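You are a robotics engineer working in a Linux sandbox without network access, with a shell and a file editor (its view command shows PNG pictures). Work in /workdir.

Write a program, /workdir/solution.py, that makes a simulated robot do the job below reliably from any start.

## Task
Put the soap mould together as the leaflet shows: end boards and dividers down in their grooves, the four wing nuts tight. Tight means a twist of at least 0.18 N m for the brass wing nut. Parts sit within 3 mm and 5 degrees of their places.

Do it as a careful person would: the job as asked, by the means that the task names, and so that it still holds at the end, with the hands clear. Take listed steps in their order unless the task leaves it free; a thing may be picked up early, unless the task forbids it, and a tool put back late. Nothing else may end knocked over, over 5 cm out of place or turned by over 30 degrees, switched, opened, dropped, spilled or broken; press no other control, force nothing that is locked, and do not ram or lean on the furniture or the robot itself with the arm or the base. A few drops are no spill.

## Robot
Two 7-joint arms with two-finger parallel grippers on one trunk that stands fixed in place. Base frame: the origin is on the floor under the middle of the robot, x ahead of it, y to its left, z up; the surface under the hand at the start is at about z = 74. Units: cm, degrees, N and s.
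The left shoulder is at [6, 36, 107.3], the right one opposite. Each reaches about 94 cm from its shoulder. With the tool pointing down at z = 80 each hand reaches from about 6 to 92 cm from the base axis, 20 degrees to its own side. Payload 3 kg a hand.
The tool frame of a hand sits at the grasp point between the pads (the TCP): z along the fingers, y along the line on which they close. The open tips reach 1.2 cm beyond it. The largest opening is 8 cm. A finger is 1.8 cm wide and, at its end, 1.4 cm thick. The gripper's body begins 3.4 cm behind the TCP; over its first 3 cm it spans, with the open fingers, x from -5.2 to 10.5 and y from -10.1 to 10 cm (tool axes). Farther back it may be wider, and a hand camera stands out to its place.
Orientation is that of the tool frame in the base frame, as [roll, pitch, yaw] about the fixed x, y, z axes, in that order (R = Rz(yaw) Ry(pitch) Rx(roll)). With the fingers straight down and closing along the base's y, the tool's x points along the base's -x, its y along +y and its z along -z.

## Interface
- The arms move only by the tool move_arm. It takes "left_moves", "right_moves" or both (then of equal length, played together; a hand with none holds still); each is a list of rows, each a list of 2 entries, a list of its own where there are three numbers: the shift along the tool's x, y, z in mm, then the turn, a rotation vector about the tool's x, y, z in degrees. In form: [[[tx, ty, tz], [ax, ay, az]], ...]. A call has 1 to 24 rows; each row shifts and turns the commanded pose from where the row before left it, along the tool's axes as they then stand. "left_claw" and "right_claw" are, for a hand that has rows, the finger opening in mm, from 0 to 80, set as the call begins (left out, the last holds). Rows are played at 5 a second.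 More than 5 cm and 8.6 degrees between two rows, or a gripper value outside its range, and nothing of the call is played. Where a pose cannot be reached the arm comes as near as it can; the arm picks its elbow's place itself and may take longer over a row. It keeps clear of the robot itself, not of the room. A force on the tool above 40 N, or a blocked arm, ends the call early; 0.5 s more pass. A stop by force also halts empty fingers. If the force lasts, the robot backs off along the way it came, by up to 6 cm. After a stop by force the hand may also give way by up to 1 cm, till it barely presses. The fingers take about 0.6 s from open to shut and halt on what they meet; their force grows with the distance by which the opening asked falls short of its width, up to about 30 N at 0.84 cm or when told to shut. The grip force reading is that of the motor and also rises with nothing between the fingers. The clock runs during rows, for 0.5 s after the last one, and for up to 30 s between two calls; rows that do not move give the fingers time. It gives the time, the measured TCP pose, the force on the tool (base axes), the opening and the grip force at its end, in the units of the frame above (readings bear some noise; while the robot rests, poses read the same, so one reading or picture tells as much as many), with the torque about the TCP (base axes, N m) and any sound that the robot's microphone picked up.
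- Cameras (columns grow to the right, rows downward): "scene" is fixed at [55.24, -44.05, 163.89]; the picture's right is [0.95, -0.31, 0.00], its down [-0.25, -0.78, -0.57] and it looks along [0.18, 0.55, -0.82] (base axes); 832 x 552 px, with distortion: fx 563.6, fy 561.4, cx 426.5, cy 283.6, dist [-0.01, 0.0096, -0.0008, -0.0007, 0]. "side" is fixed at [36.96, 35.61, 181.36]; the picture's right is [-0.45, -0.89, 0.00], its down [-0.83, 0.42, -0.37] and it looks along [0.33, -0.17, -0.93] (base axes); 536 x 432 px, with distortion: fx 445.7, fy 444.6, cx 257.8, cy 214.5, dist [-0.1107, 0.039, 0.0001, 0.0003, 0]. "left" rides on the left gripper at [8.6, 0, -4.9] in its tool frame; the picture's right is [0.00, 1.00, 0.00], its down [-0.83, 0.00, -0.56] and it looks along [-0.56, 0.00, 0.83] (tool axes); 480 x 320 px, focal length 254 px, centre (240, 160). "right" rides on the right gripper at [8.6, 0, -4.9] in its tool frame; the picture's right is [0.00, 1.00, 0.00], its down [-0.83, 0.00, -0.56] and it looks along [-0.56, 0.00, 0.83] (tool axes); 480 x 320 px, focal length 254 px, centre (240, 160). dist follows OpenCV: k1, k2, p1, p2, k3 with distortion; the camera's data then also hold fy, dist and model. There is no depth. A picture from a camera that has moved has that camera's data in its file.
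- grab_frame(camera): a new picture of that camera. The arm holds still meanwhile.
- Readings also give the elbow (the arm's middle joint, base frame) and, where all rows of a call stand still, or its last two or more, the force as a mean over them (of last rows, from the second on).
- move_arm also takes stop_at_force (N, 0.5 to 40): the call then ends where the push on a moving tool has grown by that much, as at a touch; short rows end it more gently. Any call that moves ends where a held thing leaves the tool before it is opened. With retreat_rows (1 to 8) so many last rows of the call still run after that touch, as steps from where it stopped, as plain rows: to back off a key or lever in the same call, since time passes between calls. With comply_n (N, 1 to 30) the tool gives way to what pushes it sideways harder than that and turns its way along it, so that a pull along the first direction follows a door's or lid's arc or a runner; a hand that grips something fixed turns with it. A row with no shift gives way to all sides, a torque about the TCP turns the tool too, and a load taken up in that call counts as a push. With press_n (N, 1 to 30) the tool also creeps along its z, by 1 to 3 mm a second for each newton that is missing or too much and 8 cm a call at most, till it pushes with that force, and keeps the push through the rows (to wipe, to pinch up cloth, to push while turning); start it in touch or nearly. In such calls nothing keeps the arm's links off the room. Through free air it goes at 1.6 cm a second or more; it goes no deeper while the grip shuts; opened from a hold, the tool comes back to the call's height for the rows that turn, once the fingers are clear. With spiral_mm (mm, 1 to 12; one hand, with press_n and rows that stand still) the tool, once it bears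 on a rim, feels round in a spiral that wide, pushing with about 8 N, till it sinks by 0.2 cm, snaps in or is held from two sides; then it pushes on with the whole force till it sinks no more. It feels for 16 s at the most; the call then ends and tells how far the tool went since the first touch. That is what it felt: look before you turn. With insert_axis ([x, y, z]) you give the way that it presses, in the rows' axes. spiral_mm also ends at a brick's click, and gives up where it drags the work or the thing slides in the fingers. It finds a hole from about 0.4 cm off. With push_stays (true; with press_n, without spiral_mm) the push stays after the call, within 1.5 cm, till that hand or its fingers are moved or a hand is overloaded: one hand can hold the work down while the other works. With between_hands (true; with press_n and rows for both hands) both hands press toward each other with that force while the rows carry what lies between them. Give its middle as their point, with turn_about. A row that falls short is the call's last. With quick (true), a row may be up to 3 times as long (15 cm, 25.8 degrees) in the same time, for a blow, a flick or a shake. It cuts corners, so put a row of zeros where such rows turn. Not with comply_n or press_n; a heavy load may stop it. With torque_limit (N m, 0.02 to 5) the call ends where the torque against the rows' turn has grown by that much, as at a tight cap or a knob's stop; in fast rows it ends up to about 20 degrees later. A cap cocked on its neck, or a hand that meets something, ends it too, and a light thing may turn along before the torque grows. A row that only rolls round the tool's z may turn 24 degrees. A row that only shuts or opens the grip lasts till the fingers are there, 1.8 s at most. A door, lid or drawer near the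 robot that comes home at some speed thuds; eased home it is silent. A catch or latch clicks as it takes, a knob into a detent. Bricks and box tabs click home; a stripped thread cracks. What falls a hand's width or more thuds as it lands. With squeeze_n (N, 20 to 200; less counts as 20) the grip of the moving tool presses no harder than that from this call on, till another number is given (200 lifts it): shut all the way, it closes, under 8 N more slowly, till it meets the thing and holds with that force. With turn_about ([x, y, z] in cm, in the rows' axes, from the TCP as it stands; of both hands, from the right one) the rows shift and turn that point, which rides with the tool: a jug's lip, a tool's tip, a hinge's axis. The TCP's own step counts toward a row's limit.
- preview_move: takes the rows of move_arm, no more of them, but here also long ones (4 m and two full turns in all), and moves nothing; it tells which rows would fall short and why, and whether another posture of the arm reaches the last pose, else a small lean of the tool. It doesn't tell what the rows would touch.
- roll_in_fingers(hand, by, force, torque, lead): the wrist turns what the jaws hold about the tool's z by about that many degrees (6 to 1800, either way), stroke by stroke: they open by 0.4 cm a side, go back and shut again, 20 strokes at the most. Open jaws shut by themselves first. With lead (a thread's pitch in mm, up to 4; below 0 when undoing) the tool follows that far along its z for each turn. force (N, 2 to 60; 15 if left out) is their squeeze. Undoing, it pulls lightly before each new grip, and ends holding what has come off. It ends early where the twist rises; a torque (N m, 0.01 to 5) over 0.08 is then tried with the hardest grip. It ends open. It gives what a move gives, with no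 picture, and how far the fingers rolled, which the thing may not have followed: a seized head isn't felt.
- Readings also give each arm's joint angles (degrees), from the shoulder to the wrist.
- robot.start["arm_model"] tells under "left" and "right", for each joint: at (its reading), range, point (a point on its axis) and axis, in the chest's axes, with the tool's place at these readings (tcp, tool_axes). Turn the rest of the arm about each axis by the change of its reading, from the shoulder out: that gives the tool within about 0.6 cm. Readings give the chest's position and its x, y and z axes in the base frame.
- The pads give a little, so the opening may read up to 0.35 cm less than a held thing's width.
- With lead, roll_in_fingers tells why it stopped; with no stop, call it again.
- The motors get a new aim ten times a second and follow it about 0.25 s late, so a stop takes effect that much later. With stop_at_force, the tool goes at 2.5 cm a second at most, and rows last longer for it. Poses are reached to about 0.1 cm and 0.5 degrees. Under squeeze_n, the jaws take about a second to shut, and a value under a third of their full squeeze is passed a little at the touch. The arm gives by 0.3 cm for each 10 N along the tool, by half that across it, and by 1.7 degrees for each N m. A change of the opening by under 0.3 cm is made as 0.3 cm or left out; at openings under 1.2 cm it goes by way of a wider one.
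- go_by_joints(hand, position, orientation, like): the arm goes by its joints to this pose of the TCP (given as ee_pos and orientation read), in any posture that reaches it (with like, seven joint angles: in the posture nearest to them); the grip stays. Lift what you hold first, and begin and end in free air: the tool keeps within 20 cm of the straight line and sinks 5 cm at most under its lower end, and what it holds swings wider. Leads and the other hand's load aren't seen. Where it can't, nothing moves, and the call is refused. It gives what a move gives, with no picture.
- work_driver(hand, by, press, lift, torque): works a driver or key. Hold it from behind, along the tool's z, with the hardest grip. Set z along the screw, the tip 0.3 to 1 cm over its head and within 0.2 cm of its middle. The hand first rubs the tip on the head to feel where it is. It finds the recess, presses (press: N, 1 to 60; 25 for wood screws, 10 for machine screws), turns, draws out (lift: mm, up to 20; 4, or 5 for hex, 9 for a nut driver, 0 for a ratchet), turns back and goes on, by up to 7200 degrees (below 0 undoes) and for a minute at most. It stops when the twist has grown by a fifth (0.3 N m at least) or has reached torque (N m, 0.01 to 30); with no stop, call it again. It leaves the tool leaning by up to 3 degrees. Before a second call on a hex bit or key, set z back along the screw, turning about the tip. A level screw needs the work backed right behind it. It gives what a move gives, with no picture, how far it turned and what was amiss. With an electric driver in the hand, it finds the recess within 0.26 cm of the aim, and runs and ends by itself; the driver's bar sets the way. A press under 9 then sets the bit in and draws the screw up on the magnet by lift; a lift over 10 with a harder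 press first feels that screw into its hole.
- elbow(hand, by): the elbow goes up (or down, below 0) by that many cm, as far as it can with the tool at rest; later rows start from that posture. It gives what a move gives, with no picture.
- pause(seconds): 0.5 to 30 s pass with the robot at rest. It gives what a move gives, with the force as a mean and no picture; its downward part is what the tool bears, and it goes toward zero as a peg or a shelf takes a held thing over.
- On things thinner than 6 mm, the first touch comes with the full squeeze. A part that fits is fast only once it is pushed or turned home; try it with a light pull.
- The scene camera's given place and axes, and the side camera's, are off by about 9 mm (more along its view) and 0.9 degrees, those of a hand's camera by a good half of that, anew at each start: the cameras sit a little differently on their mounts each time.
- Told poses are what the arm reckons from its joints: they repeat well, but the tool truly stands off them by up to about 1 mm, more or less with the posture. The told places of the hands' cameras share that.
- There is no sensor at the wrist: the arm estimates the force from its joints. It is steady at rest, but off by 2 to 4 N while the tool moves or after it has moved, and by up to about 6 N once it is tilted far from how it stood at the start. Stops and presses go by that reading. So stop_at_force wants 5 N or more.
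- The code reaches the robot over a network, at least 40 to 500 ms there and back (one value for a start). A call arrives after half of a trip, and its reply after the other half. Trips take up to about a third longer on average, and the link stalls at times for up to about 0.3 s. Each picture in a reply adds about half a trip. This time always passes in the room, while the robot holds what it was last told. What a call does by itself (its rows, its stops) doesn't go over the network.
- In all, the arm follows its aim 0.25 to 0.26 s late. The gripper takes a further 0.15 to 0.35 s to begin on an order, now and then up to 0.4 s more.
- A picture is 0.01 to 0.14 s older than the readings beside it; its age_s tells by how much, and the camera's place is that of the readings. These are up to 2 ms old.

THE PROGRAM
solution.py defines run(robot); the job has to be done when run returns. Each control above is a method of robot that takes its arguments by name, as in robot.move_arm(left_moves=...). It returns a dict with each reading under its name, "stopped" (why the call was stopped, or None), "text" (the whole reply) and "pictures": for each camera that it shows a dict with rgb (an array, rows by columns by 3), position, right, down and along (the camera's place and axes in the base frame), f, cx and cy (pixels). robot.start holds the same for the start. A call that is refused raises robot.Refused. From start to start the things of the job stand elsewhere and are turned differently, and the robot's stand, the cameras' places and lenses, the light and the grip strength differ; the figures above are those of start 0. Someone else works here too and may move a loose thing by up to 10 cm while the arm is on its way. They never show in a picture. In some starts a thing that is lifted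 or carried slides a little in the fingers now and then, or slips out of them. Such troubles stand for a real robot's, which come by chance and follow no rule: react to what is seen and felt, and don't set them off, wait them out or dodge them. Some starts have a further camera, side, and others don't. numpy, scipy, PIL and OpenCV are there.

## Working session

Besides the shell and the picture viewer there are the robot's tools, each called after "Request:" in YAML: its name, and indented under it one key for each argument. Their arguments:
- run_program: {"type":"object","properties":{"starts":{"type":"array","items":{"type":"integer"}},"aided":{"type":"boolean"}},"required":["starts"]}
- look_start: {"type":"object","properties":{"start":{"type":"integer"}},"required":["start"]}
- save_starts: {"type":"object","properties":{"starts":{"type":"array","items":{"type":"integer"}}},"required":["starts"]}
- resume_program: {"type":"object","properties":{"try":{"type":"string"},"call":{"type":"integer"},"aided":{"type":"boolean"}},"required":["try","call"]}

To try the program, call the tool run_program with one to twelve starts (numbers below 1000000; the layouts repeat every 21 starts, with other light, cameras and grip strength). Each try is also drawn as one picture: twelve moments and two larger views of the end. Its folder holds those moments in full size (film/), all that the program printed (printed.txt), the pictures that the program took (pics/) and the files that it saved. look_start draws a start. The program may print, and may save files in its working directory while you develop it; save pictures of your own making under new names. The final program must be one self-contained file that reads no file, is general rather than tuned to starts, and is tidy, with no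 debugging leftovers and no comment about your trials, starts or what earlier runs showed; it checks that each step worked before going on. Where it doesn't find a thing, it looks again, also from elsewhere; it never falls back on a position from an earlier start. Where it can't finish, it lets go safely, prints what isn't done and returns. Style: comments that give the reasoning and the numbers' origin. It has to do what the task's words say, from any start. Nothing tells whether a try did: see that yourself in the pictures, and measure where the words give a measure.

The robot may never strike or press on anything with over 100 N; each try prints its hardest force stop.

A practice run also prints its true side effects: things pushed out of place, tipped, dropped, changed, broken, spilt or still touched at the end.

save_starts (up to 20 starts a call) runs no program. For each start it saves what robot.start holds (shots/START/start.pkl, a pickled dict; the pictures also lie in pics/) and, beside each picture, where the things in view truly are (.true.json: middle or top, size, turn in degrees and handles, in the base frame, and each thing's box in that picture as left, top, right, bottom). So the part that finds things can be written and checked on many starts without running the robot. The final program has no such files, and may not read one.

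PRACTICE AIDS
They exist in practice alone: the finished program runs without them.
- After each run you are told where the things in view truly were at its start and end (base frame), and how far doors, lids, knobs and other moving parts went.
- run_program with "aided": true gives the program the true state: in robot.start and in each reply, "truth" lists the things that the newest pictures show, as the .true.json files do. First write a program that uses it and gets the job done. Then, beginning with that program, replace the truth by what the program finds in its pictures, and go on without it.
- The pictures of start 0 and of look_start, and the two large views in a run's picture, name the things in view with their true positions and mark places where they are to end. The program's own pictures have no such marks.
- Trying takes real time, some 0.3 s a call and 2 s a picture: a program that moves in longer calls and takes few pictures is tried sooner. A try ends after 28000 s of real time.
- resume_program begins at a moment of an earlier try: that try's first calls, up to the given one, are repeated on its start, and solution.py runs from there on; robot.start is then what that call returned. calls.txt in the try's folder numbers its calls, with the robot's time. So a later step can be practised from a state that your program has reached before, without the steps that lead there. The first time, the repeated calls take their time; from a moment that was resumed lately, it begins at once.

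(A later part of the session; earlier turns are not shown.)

View /workdir/runs/029_start20/film.png

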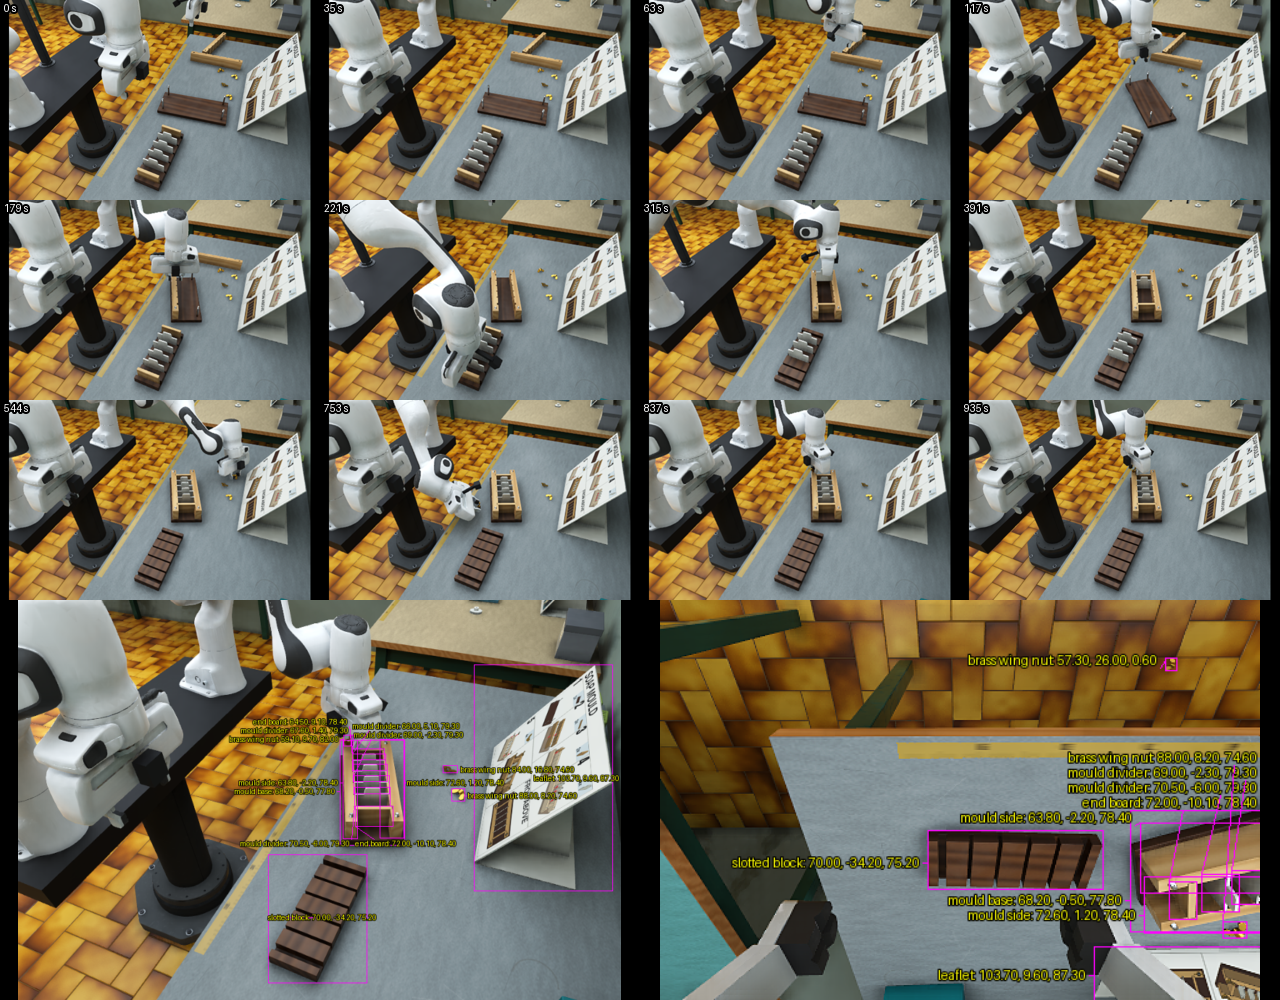

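```bash
cd /workdir; sed -n '366,545p' runs/029_start20/log.txt | grep -v "travel<survey" | cut -c1-260
```

```text
== fit_nuts 289 t=530.8 []
== move_nut 289 t=530.8 ['wing nut']
== move_nut 289 t=530.8 ['wing nut']
== take 289 t=530.8 ['left', 'wing nut']
290 t535.9 r travel<park n11 p[ 46.18 -41.92 103.11] e[0.18 0.08 0.11] F[ 0.7  1.7 -0.1] Tz-0.16 o1.63
291 t539.7 l travel<close_on n15 p[87.98 25.48 81.5 ] e[-0.05 -0.06 -0.09] F[-0.3  0.5  0. ] Tz0.0 o3.69
    fit wing nut  share 0.91 [88.42 26.34 75.08] r[ 23.21  82.83 127.54] d[-0.06 -0.05  0.  ] [ 0.   -0.   -0.74]
293 t541.6 l move<close_on n1 p[87.93 25.45 79.57] e[-0.04 -0.05 -0.02] F[ 1.   0.3 -0.2] Tz0.0 o3.69
294 t544.3 l move<lower n9 p[87.9  25.43 75.57] e[-0.07 -0.07 -0.02] F[0.3 0.1 1.1] Tz0.06 o3.69
295 t546.8 l grip<close_on n6 p[87.99 25.44 75.91] e[ 0.03 -0.06  0.32] F[ 0.1 -0.9  4.8] Tz0.01 o0.95
298 t555.6 l travel<put_down n32 p[73.88 20.01 77.81] e[-0.02 -0.05 -0.01] F[-0.7 -0.5  1.2] Tz-0.21 o0.95
    fit wing nut held share 0.00 [0.36 1.   0.71] r[ 25.05 -91.27 140.06] d[-0.   -0.02 -0.  ] [ 0.01 -0.   -0.  ]
300 t558.1 l move<lower n5 p[73.82 20.03 75.87] e[-0.09 -0.02  0.05] F[-2.2 -1.   5.3] Tz-0.19 o0.95
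302 t560.7 l grip<release n4 p[73.86 20.03 75.79] e[-0.04 -0.02 -0.03] F[-0.6 -1.2  1.4] Tz-0.19 o3.65
303 t562.4 l move<release n4 p[73.89 20.09 82.81] e[-0.01  0.04 -0.01] F[-1.1 -1.9 -1.7] Tz-0.36 o3.65
== move_nut 303 t=562.4 ['wing nut']
== move_nut 303 t=562.4 ['wing nut']
== take 303 t=562.4 ['left', 'wing nut']
304 t568.4 l travel<close_on n23 p[80.03 28.18 81.27] e[-0.02  0.   -0.04] F[-0.1 -0.8  1. ] Tz-0.1 o4.75
    fit wing nut  share 0.96 [79.28 29.23 75.03] r[  25.13  -81.27 -125.14] d[-0.01 -0.03 -0.  ] [-0.   -0.   -0.92]
306 t570.2 l move<close_on n1 p[80.01 28.11 79.34] e[-0.02 -0.02  0.04] F[-1.1 -0.8  0.2] Tz-0.13 o4.75
307 t573.1 l move<lower n9 p[80.01 28.09 75.27] e[-0.02 -0.04 -0.03] F[-0.9 -0.2  0.7] Tz0.04 o4.75 STOP stopped in row 9 (left hand): the force on the tool changed by as much
Looking again: the left hand met something at [80.  28.1 75.3].
== let_go 307 t=573.1 []
309 t575.5 l grip<let_go n4 p[80.01 28.09 75.28] e[0.01 0.01 0.  ] F[-1.  -0.1  0.8] Tz0.04 o3.76
310 t578.8 l move<let_go n12 p[80.   28.13 91.84] e[0.   0.05 0.04] F[-1.2 -0.6 -1.6] Tz-0.18 o3.76
== survey 311 t=578.8 []
312 t582.1 l travel<park n9 p[ 45.98  41.94 102.93] e[-0.02 -0.06 -0.07] F[-0.1 -1.2 -1. ] Tz-0.08 o3.76
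329 t612.0 r travel<park n8 p[ 45.88 -42.01 103.  ] e[-0.12 -0.01 -0.  ] F[0.2 1.8 1.1] Tz-0.02 o8.02
  base [68.24 -0.47 73.84] [0.63 0.77 0.75 0.82]
  add side [63.82 -2.29 78.33] [0.85]
  add side [72.54  1.28 78.31] [0.74]
  add divider [65.92  5.1  79.17] [0.91]
  add divider [67.53  1.39 79.15] [0.93]
  add divider [68.99 -2.31 79.17] [0.93]
  add divider [70.44 -6.05 79.23] [0.93]
  add end board [64.37  9.1  78.23] [1.]
  add end board [ 72.03 -10.04  78.33] [1.]
  brass [np.float32(0.18667087), np.float32(0.18288203), np.float32(0.1987855), np.float32(0.22847506)]
  add wing nut [ 77.22 -10.6   81.76] [0.14 0.13 0.11 0.08 0.08 0.08 0.09 0.07 0.09 0.09 0.09 0.1 ]
  add slotted block [ 70.07 -34.15  75.14] [0.85]
  add wing nut [74.07 20.5  74.67] [0.79]
  add wing nut [88.14  8.34 74.55] [0.92]
  add wing nut [84.09 16.89 74.57] [0.96]
  add wing nut [ 53.06 -46.47  74.55] [0.46]
  add wing nut [53.02  8.95 74.53] [0.38]
  add wing nut [ 53.07 -41.02  74.58] [0.37]
  add wing nut [52.93 49.11 74.46] [0.45]
  add wing nut [53.01  5.01 74.54] [0.4]
  add wing nut [ 53.24 -45.5   75.04] [0.31]
  add wing nut [53.18  7.82 74.99] [0.32]
  add wing nut [ 53.09 -40.32  75.03] [0.26]
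  add wing nut [53.14  4.57 75.01] [0.26]
  add wing nut [53.03 48.67 75.05] [0.25]
  add wing nut [53.17 10.41 74.99] [0.32]
  add wing nut [53.2   1.76 75.02] [0.32]
  add wing nut [ 53.21 -36.84  75.04] [0.27]
survey 347 took 5.6 [('base', None, [68.1, -0.5, 77.8]), ('side', 0, [63.8, -2.3, 78.3]), ('side', 1, [72.5, 1.3, 78.3]), ('divider', 1, [65.9, 5.1, 79.2]), ('divider', 2, [67.5, 1.4, 79.2]), ('divider', 3, [69.0, -2.3, 79.2]), ('divider', 4, [70.4, -6.1, 79.2
== mount_sides 347 t=642.1 []
== insert_boards 347 t=642.1 ['end board']
== insert_boards 347 t=642.1 ['divider']
== fit_nuts 347 t=642.1 []
== move_nut 347 t=642.1 ['wing nut']
== take 347 t=642.1 ['left', 'wing nut']
349 t655.3 l travel<close_on n26 p[74.1  20.86 81.67] e[0.01 0.   0.02] F[ 0.1 -0.1  0.6] Tz-0.04 o4.79
    fit wing nut  share 0.57 [73.84 19.41 75.06] r[ 65.77  -6.62 -10.19] d[-0.18 -0.15 -0.03] [ 0.   -0.   -8.47]
Looking again: the wing nut is not where it was.
== let_go 350 t=655.3 []
352 t658.6 l grip<let_go n4 p[74.07 20.84 81.64] e[0.   0.   0.03] F[ 0.1 -0.2  0.7] Tz-0.04 o3.69
353 t660.9 l move<let_go n7 p[74.14 20.89 91.78] e[ 0.07  0.05 -0.02] F[ 1.4 -1.2 -0.5] Tz-0.24 o3.69
== survey 354 t=660.9 []
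355 t665.1 l travel<park n14 p[ 46.    42.07 103.03] e[0.   0.07 0.03] F[ 0.8 -0.6 -1.1] Tz-0.2 o3.69
372 t695.4 r travel<park n8 p[ 45.97 -41.99 103.  ] e[-0.03  0.01 -0.  ] F[ 0.2  1.1 -0.2] Tz-0.19 o8.02
  base [68.15 -0.48 73.92] [0.63 0.78 0.75 0.82]
  add side [63.82 -2.28 78.31] [0.86]
  add side [72.55  1.28 78.29] [0.74]
  add divider [65.92  5.11 79.16] [0.92]
  add divider [67.52  1.4  79.13] [0.93]
  add divider [69.01 -2.3  79.16] [0.94]
  add divider [70.46 -6.04 79.2 ] [0.93]
  add end board [64.34  9.09 78.23] [1.]
  add end board [ 72.04 -10.03  78.31] [1.]
  brass [np.float32(0.18338074), np.float32(0.1717461), np.float32(0.19401337), np.float32(0.22836994)]
  add wing nut [ 77.42 -10.62  81.64] [0.16 0.16 0.11 0.07 0.07 0.09 0.08 0.06 0.07 0.12 0.1  0.11]
  add slotted block [ 70.06 -34.15  75.05] [0.81]
  add wing nut [74.07 20.5  74.66] [0.8]
  add wing nut [88.15  8.34 74.54] [0.92]
  add wing nut [84.1  16.88 74.55] [0.95]
  add wing nut [ 53.08 -46.5   74.54] [0.43]
  add wing nut [ 53.09 -41.13  74.56] [0.37]
  add wing nut [53.02  7.42 74.56] [0.37]
  add wing nut [52.93 49.11 74.47] [0.43]
  add wing nut [53.03  2.74 74.51] [0.42]
  add wing nut [ 53.15 -45.43  75.03] [0.29]
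  add wing nut [53.17  7.83 74.99] [0.31]
  add wing nut [ 53.07 -40.35  75.02] [0.26]
  add wing nut [53.16  4.47 75.02] [0.28]
  add wing nut [53.02 48.66 75.05] [0.24]
  add wing nut [53.15 10.44 75.01] [0.32]
  add wing nut [ 53.21 -36.93  75.02] [0.27]
  add wing nut [53.19  1.9  75.  ] [0.32]
survey 390 took 6.4 [('base', None, [68.2, -0.5, 77.8]), ('side', 0, [63.8, -2.3, 78.3]), ('side', 1, [72.5, 1.3, 78.3]), ('divider', 1, [65.9, 5.1, 79.2]), ('divider', 2, [67.5, 1.4, 79.1]), ('divider', 3, [69.0, -2.3, 79.2]), ('divider', 4, [70.5, -6.0, 79.2
== mount_sides 390 t=725.5 []
== insert_boards 390 t=725.5 ['end board']
== insert_boards 390 t=725.5 ['divider']
== fit_nuts 390 t=725.5 []
== move_nut 390 t=725.5 ['wing nut']
== take 390 t=725.5 ['left', 'wing nut']
392 t739.5 l travel<close_on n26 p[74.11 20.87 81.64] e[0.02 0.01 0.01] F[ 0.3 -0.6  1.9] Tz-0.08 o4.79
    fit wing nut  share 0.71 [73.78 19.49 75.05] r[ 65.71  -7.4  -11.4 ] d[-0.25 -0.07 -0.03] [ -0.     0.   -10.03]
394 t741.4 l move<close_on n2 p[74.1  20.82 79.65] e[0.03 0.07 0.04] F[-0.6 -0.9  1.8] Tz-0.06 o4.79
395 t744.2 l move<lower n10 p[74.09 20.77 75.65] e[0.02 0.02 0.04] F[ 0.6 -1.   2. ] Tz-0.16 o4.79
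396 t746.7 l grip<close_on n6 p[74.08 20.77 75.63] e[0.01 0.01 0.03] F[ 0.6 -1.   1.9] Tz-0.16 o3.61
398 t752.7 l travel<put_down n23 p[ 59.32 -12.47  77.91] e[ 0.13 -0.01  0.12] F[-0.2  0.8  0.8] Tz0.04 o3.61
    fit wing nut held share 0.34 [-0.84  0.02  1.15] r[-73.71  73.68 -66.37] d[0.   0.02 0.  ] [-0.04  0.   -0.01]
400 t755.2 l move<lower n5 p[ 59.34 -12.44  75.96] e[0.16 0.01 0.17] F[-0.4 -0.1  1.1] Tz0.01 o3.61
402 t757.7 l grip<release n4 p[ 59.33 -12.45  75.98] e[ 0.14 -0.    0.18] F[-0.3 -0.2  1.3] Tz0.02 o4.79
403 t759.4 l move<release n4 p[ 59.3  -12.48  82.95] e[ 0.11 -0.03  0.15] F[-0.2  0.1 -1.9] Tz0.03 o4.79
== take 403 t=759.4 ['left', 'wing nut']
405 t767.7 l travel<close_on n32 p[ 59.87 -12.29  82.  ] e[ 0.18 -0.02  0.2 ] F[-0.2 -0.3 -0.6] Tz-0.04 o4.79
    fit wing nut  share 1.00 [ 60.   -12.33  74.  ] r[  0.     0.   106.87] d[ 0.31 -0.06 -0.  ] [  0.     0.   -13.26]
407 t769.6 l move<close_on n2 p[ 60.12 -12.39  80.01] e[ 0.12 -0.05  0.21] F[-0.3 -0.3  0.6] Tz-0.12 o4.79
408 t772.5 l move<lower n10 p[ 60.1  -12.41  75.96] e[ 0.1  -0.07  0.16] F[ 0.4 -1.   0.7] Tz-0.14 o4.79
409 t774.9 l grip<close_on n6 p[ 60.1  -12.41  75.98] e[ 0.1  -0.07  0.18] F[ 0.3 -1.1  0.6] Tz-0.14 o3.72
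== start_thread 410 t=774.9 ['left', 0]
411 t779.4 l travel<over_mould n15 p[59.1   9.68 86.26] e[ 0.06 -0.04  0.15] F[ 0.7 -1.3 -0.8] Tz-0.1 o3.72
    fit base+8  share 0.90 [68.11 -0.36 74.  ] r[  0.     0.   -68.16] d[-0.05  0.12  0.09] [0.   0.   0.02]
    fit wing nut held share 1.00 [0.04 0.01 2.  ] r[  0.22  -0.29 -89.98] d[-0.01  0.01 -0.01] [-0.05 -0.    0.02]
    fit base+8  share 0.90 [68.1  -0.36 74.01] r[  0.     0.   -68.17] d[-0.01 -0.    0.01] [ 0.    0.   -0.01]
    line_up [0.11 0.13 2.27]
414 t782.0 l move<line_up n2 p[58.99  9.91 83.97] e[0.06 0.06 0.11] F[-0.2 -0.7 -1.7] Tz-0.12 o3.72
    fit wing nut held share 1.00 [0.05 0.02 2.  ] r[  0.21  -0.29 -89.99] d[-0.    0.02 -0.  ] [-0.05 -0.    0.01]
    fit base+8  share 0.84 [68.11 -0.38 74.03] r[  0.     0.   -68.26] d[ 0.01 -0.02  0.03] [ 0.   0.  -0.1]
    line_up [0.02 0.07 0.05]
416 t784.8 l move<start_thread n6 p[59.    9.89 83.64] e[0.07 0.05 0.44] F[-3.4  1.1  6.4] Tz-0.02 o3.72
419 t794.8 l screw<start_thread n38 p[58.92  9.84 83.44] e[0.01 0.09 0.34] F[-5.4  3.1  7.1] Tz-0.17 o3.72
    sank 0.23213859149051075
421 t796.4 l move<start_thread n1 p[58.91  9.83 83.43] e[-0.01  0.08  0.01] F[-3.   1.   0.3] Tz-0.18 o3.72
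423 t799.3 l grip<release n4 p[58.9   9.82 83.43] e[-0.01  0.08  0.  ] F[ 0.5 -1.5  0.9] Tz-0.18 o4.83
424 t801.0 l move<release n4 p[58.97  9.71 90.56] e[ 0.06 -0.03  0.13] F[-0.5 -1.2 -1.5] Tz-0.14 o4.83
    fit wing nut  share 0.90 [58.93  9.82 81.49] r[   0.14    0.14 -127.44] d[0.01 0.05 0.06] [-0.1  -0.11 -0.23]
== screw_down 425 t=801.0 ['left', 0]
427 t810.4 l travel<screw_down n35 p[59.03  9.84 88.61] e[0.1  0.02 0.11] F[-0.8 -0.1 -0.3] Tz-0.21 o4.83
    fit base+9  share 0.94 [68.15 -0.4  74.02] r[  0.     0.   -68.49] d[ 0.04 -0.02 -0.01] [ 0.    0.   -0.23]
    fit wing nut  share 1.00 [59.04  9.83 81.51] r[   0.25    0.15 -127.27] d[ 0.02 -0.01  0.04] [ 0.05 -0.08  0.4 ]
430 t813.4 l travel<screw_down n4 p[59.1   9.82 85.65] e[ 0.06 -0.01  0.15] F[-0.2 -0.4  0.8] Tz-0.14 o4.83
```

```bash
cd /workdir; grep -v "travel<survey\|  add wing\|  add [sed]" runs/029_start1/log.txt | sed -n '60,260p' | cut -c1-230
```

```text
    fit end board held share 1.00 [-0.42 -0.03  5.05] r[-3.78 -4.18 89.85] d[ 0.   -0.03  0.  ] [ 0.26 -0.01 -0.07]
    fit base+2  share 0.83 [62.26  2.79 74.01] r[ 0.    0.   95.83] d[-0.  0. -0.] [ 0.    0.   -0.02]
    fit side  share 0.99 [66.93  3.22 75.77] r[ 0.03 -0.07 95.93] d[0.02 0.01 0.  ] [-0.   -0.   -0.06]
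    fit side  share 0.90 [57.56  2.28 75.77] r[ -0.01  -0.02 -84.38] d[ 0. -0.  0.] [-0.    0.    0.03]
    line_up [0.04 0.15 2.04]
88 t154.6 r move<line_up n2 p[63.28 -7.44 86.29] e[0.   0.03 0.04] F[-0.6  0.4  1.5] Tz0.0 o0.94
    fit end board held share 1.00 [-0.42 -0.03  5.05] r[-3.76 -4.19 89.87] d[-0.   -0.03  0.  ] [ 0.27 -0.01 -0.05]
    fit base+2  share 0.83 [62.27  2.79 73.99] r[ 0.    0.   95.82] d[ 0.01 -0.   -0.01] [ 0.    0.   -0.01]
    fit side  share 0.98 [66.95  3.22 75.75] r[ 0.03 -0.07 95.92] d[0.01 0.   0.  ] [ 0. -0.  0.]
    fit side  share 0.89 [57.57  2.28 75.76] r[ -0.01  -0.02 -84.37] d[-0.  0.  0.] [-0.   -0.    0.02]
    line_up [0.04 0.08 0.05]
90 t156.3 r move<line_up n2 p[63.29 -7.55 86.39] e[ 0.03 -0.03  0.1 ] F[-0.6  1.4  0.6] Tz-0.05 o0.94
    fit end board held share 1.00 [-0.42 -0.03  5.05] r[-3.76 -4.19 89.87] d[-0.   -0.03  0.  ] [ 0.28 -0.01 -0.06]
    fit base+2  share 0.84 [62.24  2.78 73.99] r[ 0.    0.   95.79] d[-0.03 -0.01  0.  ] [ 0.    0.   -0.03]
    fit side  share 0.98 [66.92  3.22 75.76] r[ 0.03 -0.07 95.9 ] d[0.01 0.01 0.  ] [-0.    0.    0.01]
    fit side  share 0.89 [57.54  2.27 75.76] r[ -0.01  -0.02 -84.4 ] d[0. 0. 0.] [-0.  0. -0.]
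    line_up [0.02 0.02 0.06]
92 t158.9 r move<insert n6 p[63.25 -7.53 85.67] e[-0.01 -0.01  0.03] F[-0.9  1.2  0.6] Tz-0.04 o0.94
94 t162.9 r move<insert n14 p[63.31 -7.49 80.85] e[0.05 0.03 0.21] F[-1.1  0.   4.4] Tz0.04 o0.94
96 t165.3 r grip<release n4 p[63.29 -7.49 80.66] e[0.03 0.03 0.02] F[-0.3 -0.7  1.5] Tz0.01 o1.66
97 t166.9 r move<release n4 p[63.2  -7.51 87.68] e[-0.06  0.01  0.04] F[-0.5  1.6  0. ] Tz-0.03 o1.66
    fit side  share 1.00 [66.94  3.2  75.76] r[ 0.03 -0.07 95.92] d[ 0.02 -0.02  0.  ] [-0.   -0.    0.02]
    fit side  share 0.92 [57.57  2.26 75.76] r[ -0.01  -0.02 -84.4 ] d[ 0.03 -0.02  0.  ] [-0.  0. -0.]
    fit end board  share 1.00 [63.28 -7.5  75.67] r[-0.02 -0.01 95.68] d[-0.    0.02 -0.08] [-0.01 -0.02 -0.05]
== take 99 t=166.9 ['right', 'end board']
100 t170.7 r travel<close_on n10 p[ 79.85 -39.64  85.76] e[-0.02 -0.06 -0.03] F[-1.   0.8  1.6] Tz0.07 o1.66
    fit end board  share 1.00 [ 79.84 -39.59  74.76] r[-0.14 -0.06 75.1 ] d[-0.04  0.   -0.03] [0.   0.   0.25]
102 t172.3 r move<close_on n1 p[ 79.8  -39.57  83.82] e[-0.03  0.02  0.06] F[-0.4  0.4  1.3] Tz0.08 o1.66
103 t174.9 r move<lower n9 p[ 79.87 -39.58  79.79] e[0.04 0.01 0.03] F[-0.4 -0.1  1.7] Tz0.08 o1.66
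104 t177.3 r grip<close_on n6 p[ 79.87 -39.58  79.8 ] e[0.04 0.01 0.04] F[-0.5 -0.1  1.9] Tz0.08 o0.94
== insert 105 t=177.3 ['right', 5]
106 t182.5 r travel<over_mould n20 p[61.22 12.97 88.27] e[ 0.   -0.06  0.04] F[0.2 0.7 0.9] Tz0.05 o0.94
    fit base+3  share 0.76 [62.24  2.72 73.96] r[ 0.    0.   95.77] d[ 0.   -0.06 -0.04] [ 0.    0.   -0.02]
    fit end board held share 1.00 [-0.01 -0.01  5.03] r[ 0.09  0.02 89.95] d[ 0.   -0.01  0.  ] [ 0.05 -0.01 -0.05]
    fit base+3  share 0.81 [62.23  2.72 73.95] r[ 0.    0.   95.77] d[-0. -0. -0.] [ 0.  0. -0.]
    fit side  share 0.96 [66.94  3.15 75.72] r[ 0.03 -0.07 95.86] d[0.01 0.02 0.  ] [-0.   -0.   -0.03]
    fit side  share 0.85 [57.54  2.2  75.72] r[ -0.01  -0.02 -84.36] d[-0.02  0.    0.  ] [0.   0.   0.07]
    line_up [0.02 0.06 1.99]
109 t184.8 r move<line_up n2 p[61.29 12.95 86.28] e[ 0.05 -0.03  0.03] F[-1.2  0.5  0.8] Tz0.07 o0.94
    fit end board held share 1.00 [-0.01 -0.01  5.03] r[ 0.1   0.01 89.96] d[ 0.   -0.01  0.  ] [ 0.05 -0.01 -0.04]
    fit base+3  share 0.83 [62.21  2.71 73.96] r[ 0.    0.   95.75] d[-0.02 -0.01  0.  ] [ 0.    0.   -0.01]
    fit side  share 0.96 [66.93  3.15 75.72] r[ 0.03 -0.07 95.85] d[0.01 0.01 0.  ] [-0. -0. -0.]
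    fit side  share 0.87 [57.51  2.2  75.72] r[ -0.01  -0.02 -84.34] d[-0.02  0.01  0.  ] [-0.   -0.    0.03]
    line_up [0.1  0.04 0.06]
111 t186.5 r move<line_up n2 p[61.15 12.92 86.22] e[-0.01 -0.02  0.02] F[0.  0.8 1.6] Tz0.1 o0.94
    fit end board held share 1.00 [-0.01 -0.01  5.03] r[ 0.11  0.01 89.96] d[ 0.   -0.01  0.  ] [ 0.06 -0.01 -0.04]
    fit base+3  share 0.84 [62.21  2.71 73.95] r[ 0.    0.   95.74] d[-0.01 -0.01 -0.  ] [ 0.    0.   -0.02]
    fit side  share 0.96 [66.93  3.16 75.71] r[ 0.03 -0.07 95.79] d[0.   0.01 0.  ] [ 0.    0.   -0.04]
    fit side  share 0.89 [57.5   2.2  75.72] r[ -0.01  -0.02 -84.37] d[-0.  0.  0.] [ 0.    0.   -0.01]
    line_up [0.07 0.03 0.09]
113 t189.1 r move<insert n6 p[61.16 12.93 85.53] e[-0.   -0.01 -0.02] F[-0.7  0.   0.9] Tz0.09 o0.94
115 t193.1 r move<insert n14 p[61.18 12.95 80.77] e[0.02 0.01 0.22] F[-2.2 -0.2  5.5] Tz-0.05 o0.94
117 t195.2 r grip<release n4 p[61.16 12.96 80.62] e[0.01 0.02 0.07] F[-0.4 -0.1  1.1] Tz-0.14 o1.74
118 t196.8 r move<release n4 p[61.2  12.88 87.54] e[ 0.05 -0.06 -0.01] F[1.3 0.4 1.2] Tz-0.02 o1.74
    fit side  share 1.00 [66.91  3.2  75.71] r[ 0.03 -0.07 95.79] d[-0.02  0.03  0.  ] [ 0. -0.  0.]
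    fit side  share 0.89 [57.5   2.22 75.72] r[ -0.01  -0.02 -84.32] d[-0.    0.02  0.  ] [-0.   -0.    0.05]
    fit end board  share 1.00 [61.14 12.96 75.72] r[-0.02 -0.02 96.1 ] d[-0.03  0.01  0.  ] [-0.   -0.02  0.21]
== insert_boards 120 t=196.8 ['divider']
== take 120 t=196.8 ['right', 'divider']
121 t201.2 r travel<close_on n13 p[ 80.89 -35.79  87.22] e[ 0.01 -0.07  0.02] F[-0.1  0.5  0.6] Tz0.07 o1.74
    fit divider  share 0.94 [ 80.88 -35.77  74.78] r[-0.01  0.19 75.04] d[ 0.02 -0.04 -0.02] [-0.   -0.    0.12]
123 t202.8 r move<close_on n1 p[ 80.88 -35.83  85.15] e[-0.02 -0.07 -0.03] F[-1.   1.9  0.3] Tz0.02 o1.74
124 t205.6 r move<lower n10 p[ 80.84 -35.8   81.2 ] e[-0.06 -0.04  0.02] F[-0.8  1.4  0.7] Tz0.13 o1.74
125 t207.8 r grip<close_on n6 p[ 80.85 -35.79  81.2 ] e[-0.05 -0.03  0.01] F[-0.4  1.8  0.6] Tz0.14 o0.4
== insert 126 t=207.8 ['right', 1]
127 t209.5 r travel<over_mould n16 p[ 80.82 -35.74  88.2 ] e[ 18.03 -32.48  -1.35] F[-0.8  0.9  0.8] Tz0.05 o0.0 STOP stopped in row 4 (right hand): the held thing left the tool; the comma
Looking again: the right arm did not get to [62.8 -3.3 89.5]: stopped in row 4 (right hand): the held thing left the tool; the commanded pose is now the measured one.
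== let_go 127 t=209.5 []
130 t212.3 r grip<let_go n4 p[ 80.82 -35.76  88.19] e[-0.01  0.   -0.01] F[-0.7  0.3  0.6] Tz0.08 o1.6
131 t213.6 r move<let_go n3 p[ 80.84 -35.75  91.78] e[ 0.01  0.01 -0.02] F[-0.5  1.6  1.5] Tz0.01 o1.6
== survey 131 t=213.6 []
148 t245.3 r travel<park n8 p[ 45.94 -41.92 102.89] e[-0.06  0.08 -0.11] F[0.  2.3 1.5] Tz0.02 o7.98
  base [62.21  2.71 73.95] [0.64 0.84 0.8  0.91]
  brass [np.float32(0.32918254), np.float32(0.24222988), np.float32(0.0986901), np.float32(0.2554881)]
survey 166 took 5.6 [('base', None, [62.3, 2.7, 77.9]), ('side', 0, [67.0, 3.2, 78.4]), ('side', 1, [57.6, 2.2, 78.4]), ('end board', 0, [63.3, -7.5, 78.4]), ('end board', 5, [61.3, 12.9, 78.4]), ('slotted block', None, [82.5, -30
== mount_sides 166 t=274.6 []
== insert_boards 166 t=274.6 ['end board']
== insert_boards 166 t=274.6 ['divider']
== take 166 t=274.6 ['right', 'divider']
167 t283.5 l travel<park n10 p[ 45.85  42.02 102.93] e[-0.15  0.02 -0.07] F[-3.   0.9 -2.7] Tz-0.03 o7.98
168 t288.7 r travel<close_on n22 p[ 80.96 -35.19  87.13] e[-0.05  0.01 -0.05] F[-1.5  0.5  1.2] Tz-0.17 o1.62
    fit divider  share 0.73 [ 81.14 -35.46  74.76] r[-1.21  1.   75.  ] d[ 0.13 -0.1  -0.02] [-0.    0.   -0.39]
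170 t290.3 r move<close_on n1 p[ 81.17 -35.29  85.12] e[ 0.03  0.   -0.04] F[-1.3  0.7  0.8] Tz-0.08 o1.62
171 t293.1 r move<lower n10 p[ 81.16 -35.32  81.2 ] e[ 0.02 -0.03  0.04] F[0.3 0.9 0.7] Tz-0.08 o1.62
172 t295.4 r grip<close_on n6 p[ 81.16 -35.31  81.2 ] e[ 0.02 -0.02  0.04] F[0.  1.5 0.6] Tz-0.07 o0.4
== insert 173 t=295.4 ['right', 1]
174 t299.8 r travel<over_mould n16 p[62.93 -3.28 89.63] e[ 0.04  0.03 -0.01] F[0.2 0.3 2.1] Tz-0.08 o0.4
    fit base+4  share 0.88 [62.27  2.68 73.99] r[ 0.    0.   95.77] d[-0.01  0.02 -0.02] [0.   0.   0.02]
    fit divider held share 0.93 [ 0.01 -0.01  6.42] r[ 0.07  0.03 90.03] d[ 0.   -0.01  0.  ] [ 0.03 -0.    0.03]
    fit base+4  share 0.88 [62.26  2.68 73.99] r[ 0.    0.   95.76] d[-0. -0. -0.] [ 0.    0.   -0.01]
    fit side  share 1.00 [66.96  3.2  75.77] r[-0.08 -0.17 95.9 ] d[0.01 0.02 0.  ] [-0.   -0.    0.02]
    fit side  share 0.90 [57.59  2.25 75.77] r[  0.17  -0.02 -84.41] d[-0.01  0.01  0.  ] [ 0.   -0.   -0.02]
    line_up [0.06 0.08 1.97]
177 t302.1 r move<line_up n2 p[62.85 -3.24 87.63] e[ 0.02 -0.   -0.04] F[-1.   1.6  1.5] Tz-0.12 o0.4
    fit divider held share 0.93 [ 0.01 -0.    6.42] r[ 0.06  0.04 90.03] d[ 0. -0.  0.] [ 0.01 -0.    0.03]
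    fit base+4  share 0.87 [62.25  2.68 73.97] r[ 0.    0.   95.74] d[-0.01 -0.01 -0.01] [ 0.    0.   -0.02]
    fit side  share 0.96 [66.95  3.2  75.76] r[-0.08 -0.17 95.89] d[0.01 0.01 0.  ] [-0.   -0.    0.01]
    fit side  share 0.91 [57.57  2.26 75.75] r[  0.17  -0.02 -84.45] d[-0.01  0.01  0.  ] [ 0.   -0.   -0.02]
    line_up [0.02 0.06 0.06]
179 t304.7 r move<insert n6 p[62.84 -3.25 87.  ] e[ 0.01 -0.01 -0.02] F[-1.6  1.1  1.7] Tz-0.08 o0.4
181 t308.7 r move<insert n14 p[62.92 -3.21 82.21] e[0.09 0.04 0.19] F[-1.7  0.1  6.4] Tz-0.03 o0.4
183 t311.5 r grip<release n4 p[62.93 -3.21 82.19] e[0.1  0.03 0.17] F[-0.8  0.8  1.4] Tz-0.02 o1.6
184 t313.1 r move<release n4 p[62.86 -3.23 89.02] e[0.03 0.01 0.  ] F[-0.8  2.4  1. ] Tz-0.03 o1.6
    fit side  share 0.96 [66.95  3.22 75.76] r[-0.08 -0.17 95.88] d[-0.    0.02  0.  ] [-0.    0.   -0.01]
    fit side  share 0.89 [57.57  2.26 75.75] r[  0.17  -0.02 -84.44] d[-0.  0.  0.] [-0.   -0.    0.01]
    fit divider  share 0.94 [62.86 -3.25 75.62] r[-0.14 -0.08 95.9 ] d[ 0.   -0.02 -0.13] [-0.03 -0.14  0.02]
== take 186 t=313.1 ['right', 'divider']
187 t316.9 r travel<close_on n9 p[ 81.8  -31.88  87.13] e[-0.04 -0.03 -0.05] F[-0.7  0.9  1.4] Tz0.03 o1.6
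    fit divider  share 0.85 [ 82.12 -31.32  74.77] r[-0.1  -0.06 74.31] d[ 0.27  0.53 -0.02] [-0.   -0.   -0.69]
189 t318.5 r move<close_on n1 p[ 82.17 -31.28  85.09] e[ 0.06  0.03 -0.08] F[-1.4  1.1  0.9] Tz0.08 o1.6
190 t321.3 r move<lower n10 p[ 82.14 -31.31  81.12] e[ 0.03  0.   -0.05] F[ 0.3 -0.3  2.1] Tz0.03 o1.6
191 t323.7 r grip<close_on n6 p[ 82.14 -31.3   81.11] e[ 0.03  0.02 -0.06] F[ 0.1 -0.5  1.5] Tz0.0 o0.4
== insert 192 t=323.7 ['right', 2]
193 t328.1 r travel<over_mould n16 p[62.55  0.65 89.55] e[ 0.09 -0.04 -0.  ] F[-0.2  1.2  0.7] Tz-0.04 o0.4
    fit base+5  share 0.90 [62.27  2.67 73.98] r[ 0.    0.   95.76] d[ 0.01 -0.01  0.01] [0.   0.   0.02]
    fit divider held share 0.92 [-0.03 -0.    6.38] r[-0.07 -0.08 90.02] d[ 0. -0.  0.] [ 0.01 -0.    0.02]
    fit base+5  share 0.89 [62.25  2.66 73.99] r[ 0.    0.   95.75] d[-0.01 -0.    0.  ] [ 0.    0.   -0.01]
    fit side  share 0.92 [66.95  3.22 75.77] r[-0.08 -0.17 95.87] d[0.01 0.01 0.  ] [-0.    0.   -0.02]
    fit side  share 0.92 [57.58  2.26 75.77] r[  0.17  -0.02 -84.43] d[0.01 0.01 0.  ] [-0.  0.  0.]
    line_up [0.07 0.11 1.92]
196 t330.4 r move<line_up n2 p[62.45  0.8  87.6 ] e[ 0.04  0.03 -0.04] F[0.7 0.5 2.3] Tz0.02 o0.4
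    fit divider held share 0.93 [-0.03 -0.    6.38] r[-0.06 -0.09 90.03] d[ 0. -0.  0.] [ 0.02 -0.    0.03]
    fit base+5  share 0.88 [62.23  2.66 74.01] r[ 0.    0.   95.75] d[-0.02 -0.    0.02] [ 0.  0. -0.]
    fit side  share 0.95 [66.94  3.23 75.79] r[-0.08 -0.17 95.86] d[0.   0.01 0.  ] [ 0.    0.   -0.01]
    fit side  share 0.89 [57.56  2.26 75.79] r[  0.17  -0.02 -84.43] d[0. 0. 0.] [0. 0. 0.]
    line_up [0.04 0.06 0.05]
198 t333.1 r move<insert n6 p[62.43  0.82 87.03] e[0.03 0.05 0.03] F[-1.5  1.2  1.3] Tz0.04 o0.4
200 t337.1 r move<insert n14 p[62.52  0.8  82.12] e[0.11 0.03 0.13] F[-0.4  0.2  3.5] Tz-0.18 o0.4
202 t339.5 r grip<release n4 p[62.48  0.79 82.04] e[0.07 0.01 0.04] F[-0.1  1.   0.9] Tz-0.15 o1.6
203 t341.1 r move<release n4 p[62.44  0.8  88.98] e[ 0.03  0.02 -0.02] F[-1.6  1.6  0.5] Tz-0.08 o1.6
    fit side  share 0.91 [66.95  3.23 75.79] r[-0.08 -0.17 95.87] d[0.02 0.   0.  ] [0.   0.   0.01]
    fit side  share 0.89 [57.59  2.28 75.79] r[  0.17  -0.02 -84.45] d[0.03 0.03 0.  ] [-0.   -0.   -0.02]
    fit divider  share 0.98 [62.39  0.78 75.63] r[-0.11 -0.16 95.67] d[-0.08  0.01 -0.16] [ 0.04 -0.17 -0.09]
== take 205 t=341.1 ['right', 'divider']
206 t344.8 r travel<close_on n9 p[ 82.88 -28.01  87.2 ] e[-0.03 -0.02  0.01] F[-1.6  0.7  0.7] Tz-0.06 o1.6
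    fit divider  share 0.83 [ 83.06 -27.75  74.77] r[ 0.01 -0.03 75.68] d[ 0.15  0.23 -0.02] [0.   0.   0.66]
208 t346.4 r move<close_on n1 p[ 83.09 -27.78  85.16] e[ 0.04 -0.03 -0.  ] F[-0.3  0.7  1.8] Tz-0.08 o1.6
209 t349.2 r move<lower n10 p[ 83.05 -27.82  81.14] e[-0.   -0.07 -0.02] F[-1.1  1.2  2. ] Tz-0.05 o1.6
210 t351.6 r grip<close_on n6 p[ 83.05 -27.81  81.14] e[ 0.   -0.06 -0.02] F[-1.1  0.8  1.3] Tz-0.03 o0.4
== insert 211 t=351.6 ['right', 3]
212 t356.0 r travel<over_mould n16 p[62.07  4.65 89.52] e[ 0.02  0.   -0.06] F[-0.4  0.9  0.6] Tz-0.09 o0.4
    fit base+6  share 0.91 [62.24  2.65 74.02] r[ 0.    0.   95.78] d[ 0.01 -0.01  0.01] [0.   0.   0.03]
    fit divider held share 1.00 [-0.01  0.    6.38] r[ 0.06  0.05 90.01] d[0. 0. 0.] [ 0.01 -0.01  0.01]
    fit base+6  share 0.91 [62.25  2.65 74.03] r[ 0.    0.   95.78] d[0.01 0.   0.  ] [ 0.  0. -0.]
    fit side  share 1.00 [66.97  3.22 75.81] r[-0.08 -0.17 95.88] d[0.01 0.   0.  ] [ 0.    0.   -0.03]
    fit side  share 0.91 [57.6   2.3  75.81] r[  0.17  -0.02 -84.43] d[-0.01  0.02  0.  ] [-0.   -0.   -0.01]
    line_up [0.03 0.08 1.88]
215 t358.4 r move<line_up n2 p[62.11  4.78 87.69] e[ 0.03  0.05 -0.02] F[-0.8  0.2  1.3] Tz-0.06 o0.4
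    fit divider held share 1.00 [-0.01 -0.    6.37] r[ 0.04  0.07 90.05] d[-0. -0.  0.] [-0.02 -0.    0.05]
    fit base+6  share 0.89 [62.25  2.62 74.04] r[ 0.    0.   95.81] d[-0.   -0.03  0.01] [0.   0.   0.03]
    fit side  share 1.00 [66.97  3.2  75.82] r[-0.08 -0.17 95.89] d[-0.    0.01  0.  ] [-0.   -0.   -0.02]
    fit side  share 0.85 [57.6   2.26 75.82] r[  0.17  -0.02 -84.44] d[0.01 0.01 0.  ] [ 0.    0.   -0.04]
    line_up [0.01 0.04 0.01]
217 t361.1 r move<insert n6 p[62.16  4.76 87.06] e[0.08 0.03 0.  ] F[-1.5  0.8  0.9] Tz-0.1 o0.4
219 t365.1 r move<insert n14 p[62.17  4.73 82.15] e[0.09 0.   0.09] F[-2.1  1.4  3.2] Tz-0.09 o0.4
221 t367.5 r grip<release n4 p[62.18  4.73 82.07] e[0.1  0.   0.01] F[-1.4  1.3  1.5] Tz-0.06 o1.6
222 t369.1 r move<release n4 p[62.15  4.73 89.03] e[ 0.07  0.   -0.03] F[-1.2  1.6  0.9] Tz-0.01 o1.6
    fit side  share 0.97 [67.05  3.19 75.82] r[-0.08 -0.17 95.8 ] d[ 0.08 -0.01  0.  ] [ 0.   -0.   -0.09]
    fit side  share 0.87 [57.67  2.27 75.82] r[  0.17  -0.02 -84.47] d[0.07 0.   0.  ] [-0.    0.   -0.03]
    fit divider  share 1.00 [62.18  4.75 75.66] r[-0.19 -0.09 95.72] d[ 0.02  0.03 -0.16] [-0.05 -0.18  0.1 ]
== take 224 t=369.1 ['right', 'divider']
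225 t373.0 r travel<close_on n10 p[ 83.93 -24.12  87.15] e[ 0.03 -0.   -0.06] F[-0.7  1.2  1. ] Tz-0.1 o1.6
    fit divider  share 0.42 [ 84.27 -23.72  74.81] r[-0.1  -0.02 71.26] d[ 0.35  0.41 -0.  ] [-0.    0.   -3.71]
Looking again: the divider is not where it was.
== let_go 226 t=373.0 []
229 t375.9 r grip<let_go n4 p[ 83.93 -24.11  87.16] e[-0.01  0.02 -0.01] F[-0.7  1.1  0.9] Tz-0.11 o1.6
230 t377.4 r move<let_go n4 p[ 83.9  -24.07  91.87] e[-0.04  0.06  0.07] F[-1.3  1.3  0.5] Tz-0.04 o1.6
== survey 230 t=377.4 []
247 t409.1 r travel<park n8 p[ 45.84 -41.88 102.88] e[-0.16  0.12 -0.12] F[-0.3  1.5  1.6] Tz-0.05 o8.0
  base [62.25  2.62 74.04] [0.62 0.79 0.78 0.86]
  brass [np.float32(0.3342347), np.float32(0.2427105), np.float32(0.10356159), np.float32(0.27076262)]
survey 265 took 6.4 [('base', None, [62.3, 2.7, 77.9]), ('side', 0, [67.0, 3.2, 78.4]), ('side', 1, [57.6, 2.2, 78.4]), ('divider', 1, [63.0, -3.3, 79.3]), ('divider', 2, [62.5, 0.7, 79.3]), ('divider', 3, [62.2, 4.7, 79.3]), ('en
== mount_sides 265 t=438.5 []
== insert_boards 265 t=438.5 ['end board']
== insert_boards 265 t=438.5 ['divider']
== take 265 t=438.5 ['right', 'divider']
266 t448.2 l travel<park n10 p[ 45.99  41.94 102.97] e[-0.01 -0.06 -0.03] F[-0.2  0.4 -3.3] Tz0.12 o7.98
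267 t453.4 r travel<close_on n22 p[ 84.11 -23.25  87.23] e[0.   0.03 0.04] F[-0.2  0.5  0.5] Tz0.01 o1.64
    fit divider  share 0.69 [ 84.18 -23.49  74.78] r[-0.98  1.07 75.57] d[ 0.09 -0.07 -0.02] [ 0.    0.   -0.02]
269 t454.8 r move<close_on n1 p[ 84.24 -23.29  85.22] e[0.03 0.05 0.04] F[-0.4  0.8  1.2] Tz-0.04 o1.64
270 t457.4 r move<lower n9 p[ 84.22 -23.36  81.19] e[ 0.01 -0.02  0.01] F[-0.1  0.8  1.3] Tz-0.1 o1.64
271 t459.7 r grip<close_on n6 p[ 84.22 -23.37  81.2 ] e[ 0.01 -0.03  0.02] F[-0.4  0.7  1.6] Tz-0.09 o0.4
== insert 272 t=459.7 ['right', 4]
273 t463.5 r travel<over_mould n16 p[64.75  4.44 90.27] e[ 3.06 -4.18  0.57] F[-0.7  2.   2.2] Tz-0.11 o0.4
Looking again: the right arm did not get to [61.7  8.6 89.7]: None.
== let_go 273 t=463.5 []
276 t467.9 r travel<let_go n14 p[ 84.15 -23.38  83.75] e[-0.04 -0.04  0.02] F[-0.5  0.7  0.8] Tz-0.18 o0.4
277 t470.7 r move<let_go n10 p[ 84.15 -23.38  81.28] e[-0.04 -0.04  0.05] F[-0.8  0.1  1.5] Tz0.02 o0.4
278 t472.5 r grip<let_go n4 p[ 84.15 -23.38  81.27] e[-0.04 -0.04  0.04] F[-0.8  0.2  1.7] Tz0.02 o1.6
279 t474.9 r move<let_go n8 p[ 84.15 -23.37  91.89] e[-0.04 -0.03  0.09] F[-1.4  0.3  0.7] Tz-0.03 o1.6
== survey 279 t=474.9 []
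296 t506.6 r travel<park n8 p[ 45.96 -41.94 103.07] e[-0.04  0.06  0.07] F[0.  1.1 1.9] Tz-0.08 o7.96
  base [62.29  2.65 74.04] [0.63 0.8  0.78 0.87]
  brass [np.float32(0.31668124), np.float32(0.21722889), np.float32(0.09177976), np.float32(0.23093891)]
survey 314 took 6.4 [('base', None, [62.3, 2.6, 77.9]), ('side', 0, [67.0, 3.1, 78.4]), ('side', 1, [57.6, 2.2, 78.4]), ('divider', 1, [63.0, -3.3, 79.3]), ('divider', 2, [62.5, 0.7, 79.3]), ('divider', 3, [62.2, 4.7, 79.3]), ('en
== mount_sides 314 t=537.4 []
== insert_boards 314 t=537.4 ['end board']
== insert_boards 314 t=537.4 ['divider']
== take 314 t=537.4 ['right', 'divider']
315 t547.1 l travel<park n10 p[ 45.87  42.02 103.01] e[-0.13  0.02  0.01] F[-1.1 -0.5 -2.6] Tz0.01 o7.98
316 t552.3 r travel<close_on n22 p[ 84.   -23.55  87.28] e[-0.01 -0.01  0.08] F[-0.8  0.8  1.9] Tz-0.08 o1.55
```

View /workdir/runs/029_start1/film.png

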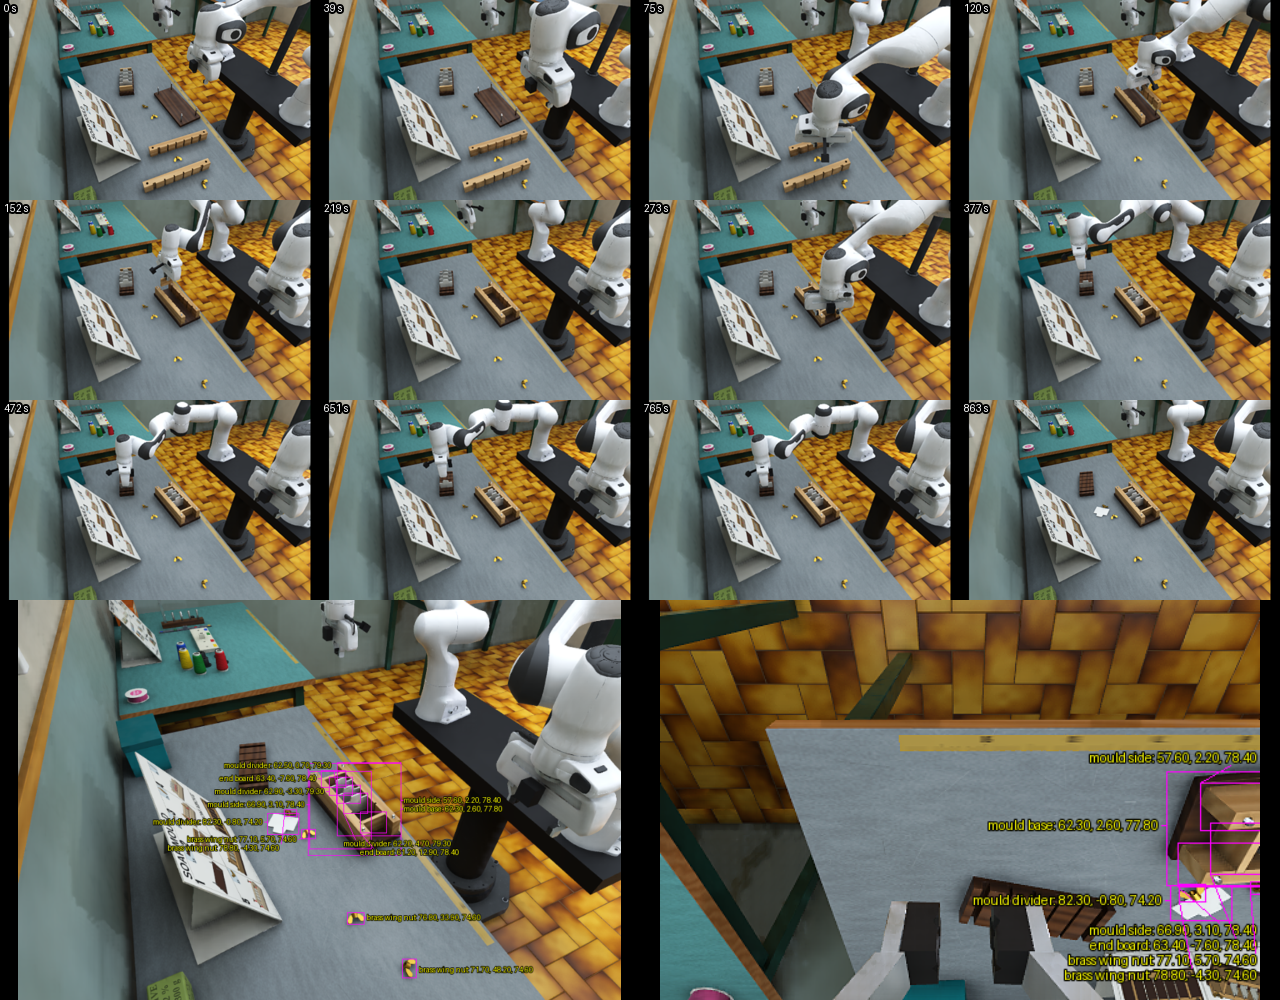

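```bash
cd /workdir; ls runs/029_start1 | grep -v "^v_\|^fit_" | head -30; sed -n '270,275p' runs/029_start1/calls.txt | cut -c1-1500; grep -n "STOP" runs/029_start*/log.txt | cut -c1-200
```

```text
calls.txt
film
film.png
log.txt
pics
printed.txt
solution.py
state_120.pkl
state_131.pkl
state_166.pkl
state_230.pkl
state_265.pkl
state_279.pkl
state_314.pkl
state_328.pkl
state_363.pkl
state_377.pkl
state_38.pkl
state_412.pkl
state_426.pkl
state_461.pkl
state_77.pkl
survey_166.pkl
survey_265.pkl
survey_314.pkl
survey_363.pkl
survey_38.pkl
survey_412.pkl
survey_461.pkl
270 457.4 s move_arm
271 459.7 s move_arm
272 460.0 s grab_frame
273 463.5 s move_arm
274 463.8 s grab_frame
275 464.2 s grab_frame
runs/029_start1/log.txt:155:127 t209.5 r travel<over_mould n16 p[ 80.82 -35.74  88.2 ] e[ 18.03 -32.48  -1.35] F[-0.8  0.9  0.8] Tz0.05 o0.0 STOP stopped in row 4 (right hand): the held thing left the
runs/029_start1/log.txt:587:469 t854.0 r travel<over_mould n16 p[70.21 -3.6  90.3 ] e[  8.51 -12.23   0.65] F[-0.5 -0.4  0.6] Tz-0.14 o0.0 STOP stopped in row 10 (right hand): the held thing left the 
runs/029_start20/log.txt:217:182 t339.6 r travel<over_mould n27 p[ 69.8  -35.5   90.13] e[  2.13 -36.94   0.65] F[-0.5  0.   0.4] Tz-0.22 o0.0 STOP stopped in row 5 (right hand): the held thing left t
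runs/029_start20/log.txt:387:307 t573.1 l move<lower n9 p[80.01 28.09 75.27] e[-0.02 -0.04 -0.03] F[-0.9 -0.2  0.7] Tz0.04 o4.75 STOP stopped in row 9 (left hand): the force on the tool changed by as 
runs/029_start20/log.txt:588:465 t932.3 l screw<screw_down n23 p[59.07  9.8  82.7 ] e[ 0.03 -0.03  0.19] F[ 0.1 -0.2 -0.6] Tz-0.04 o1.29 STOP stopped in row 23 (left hand): the torque grew by the amou
```

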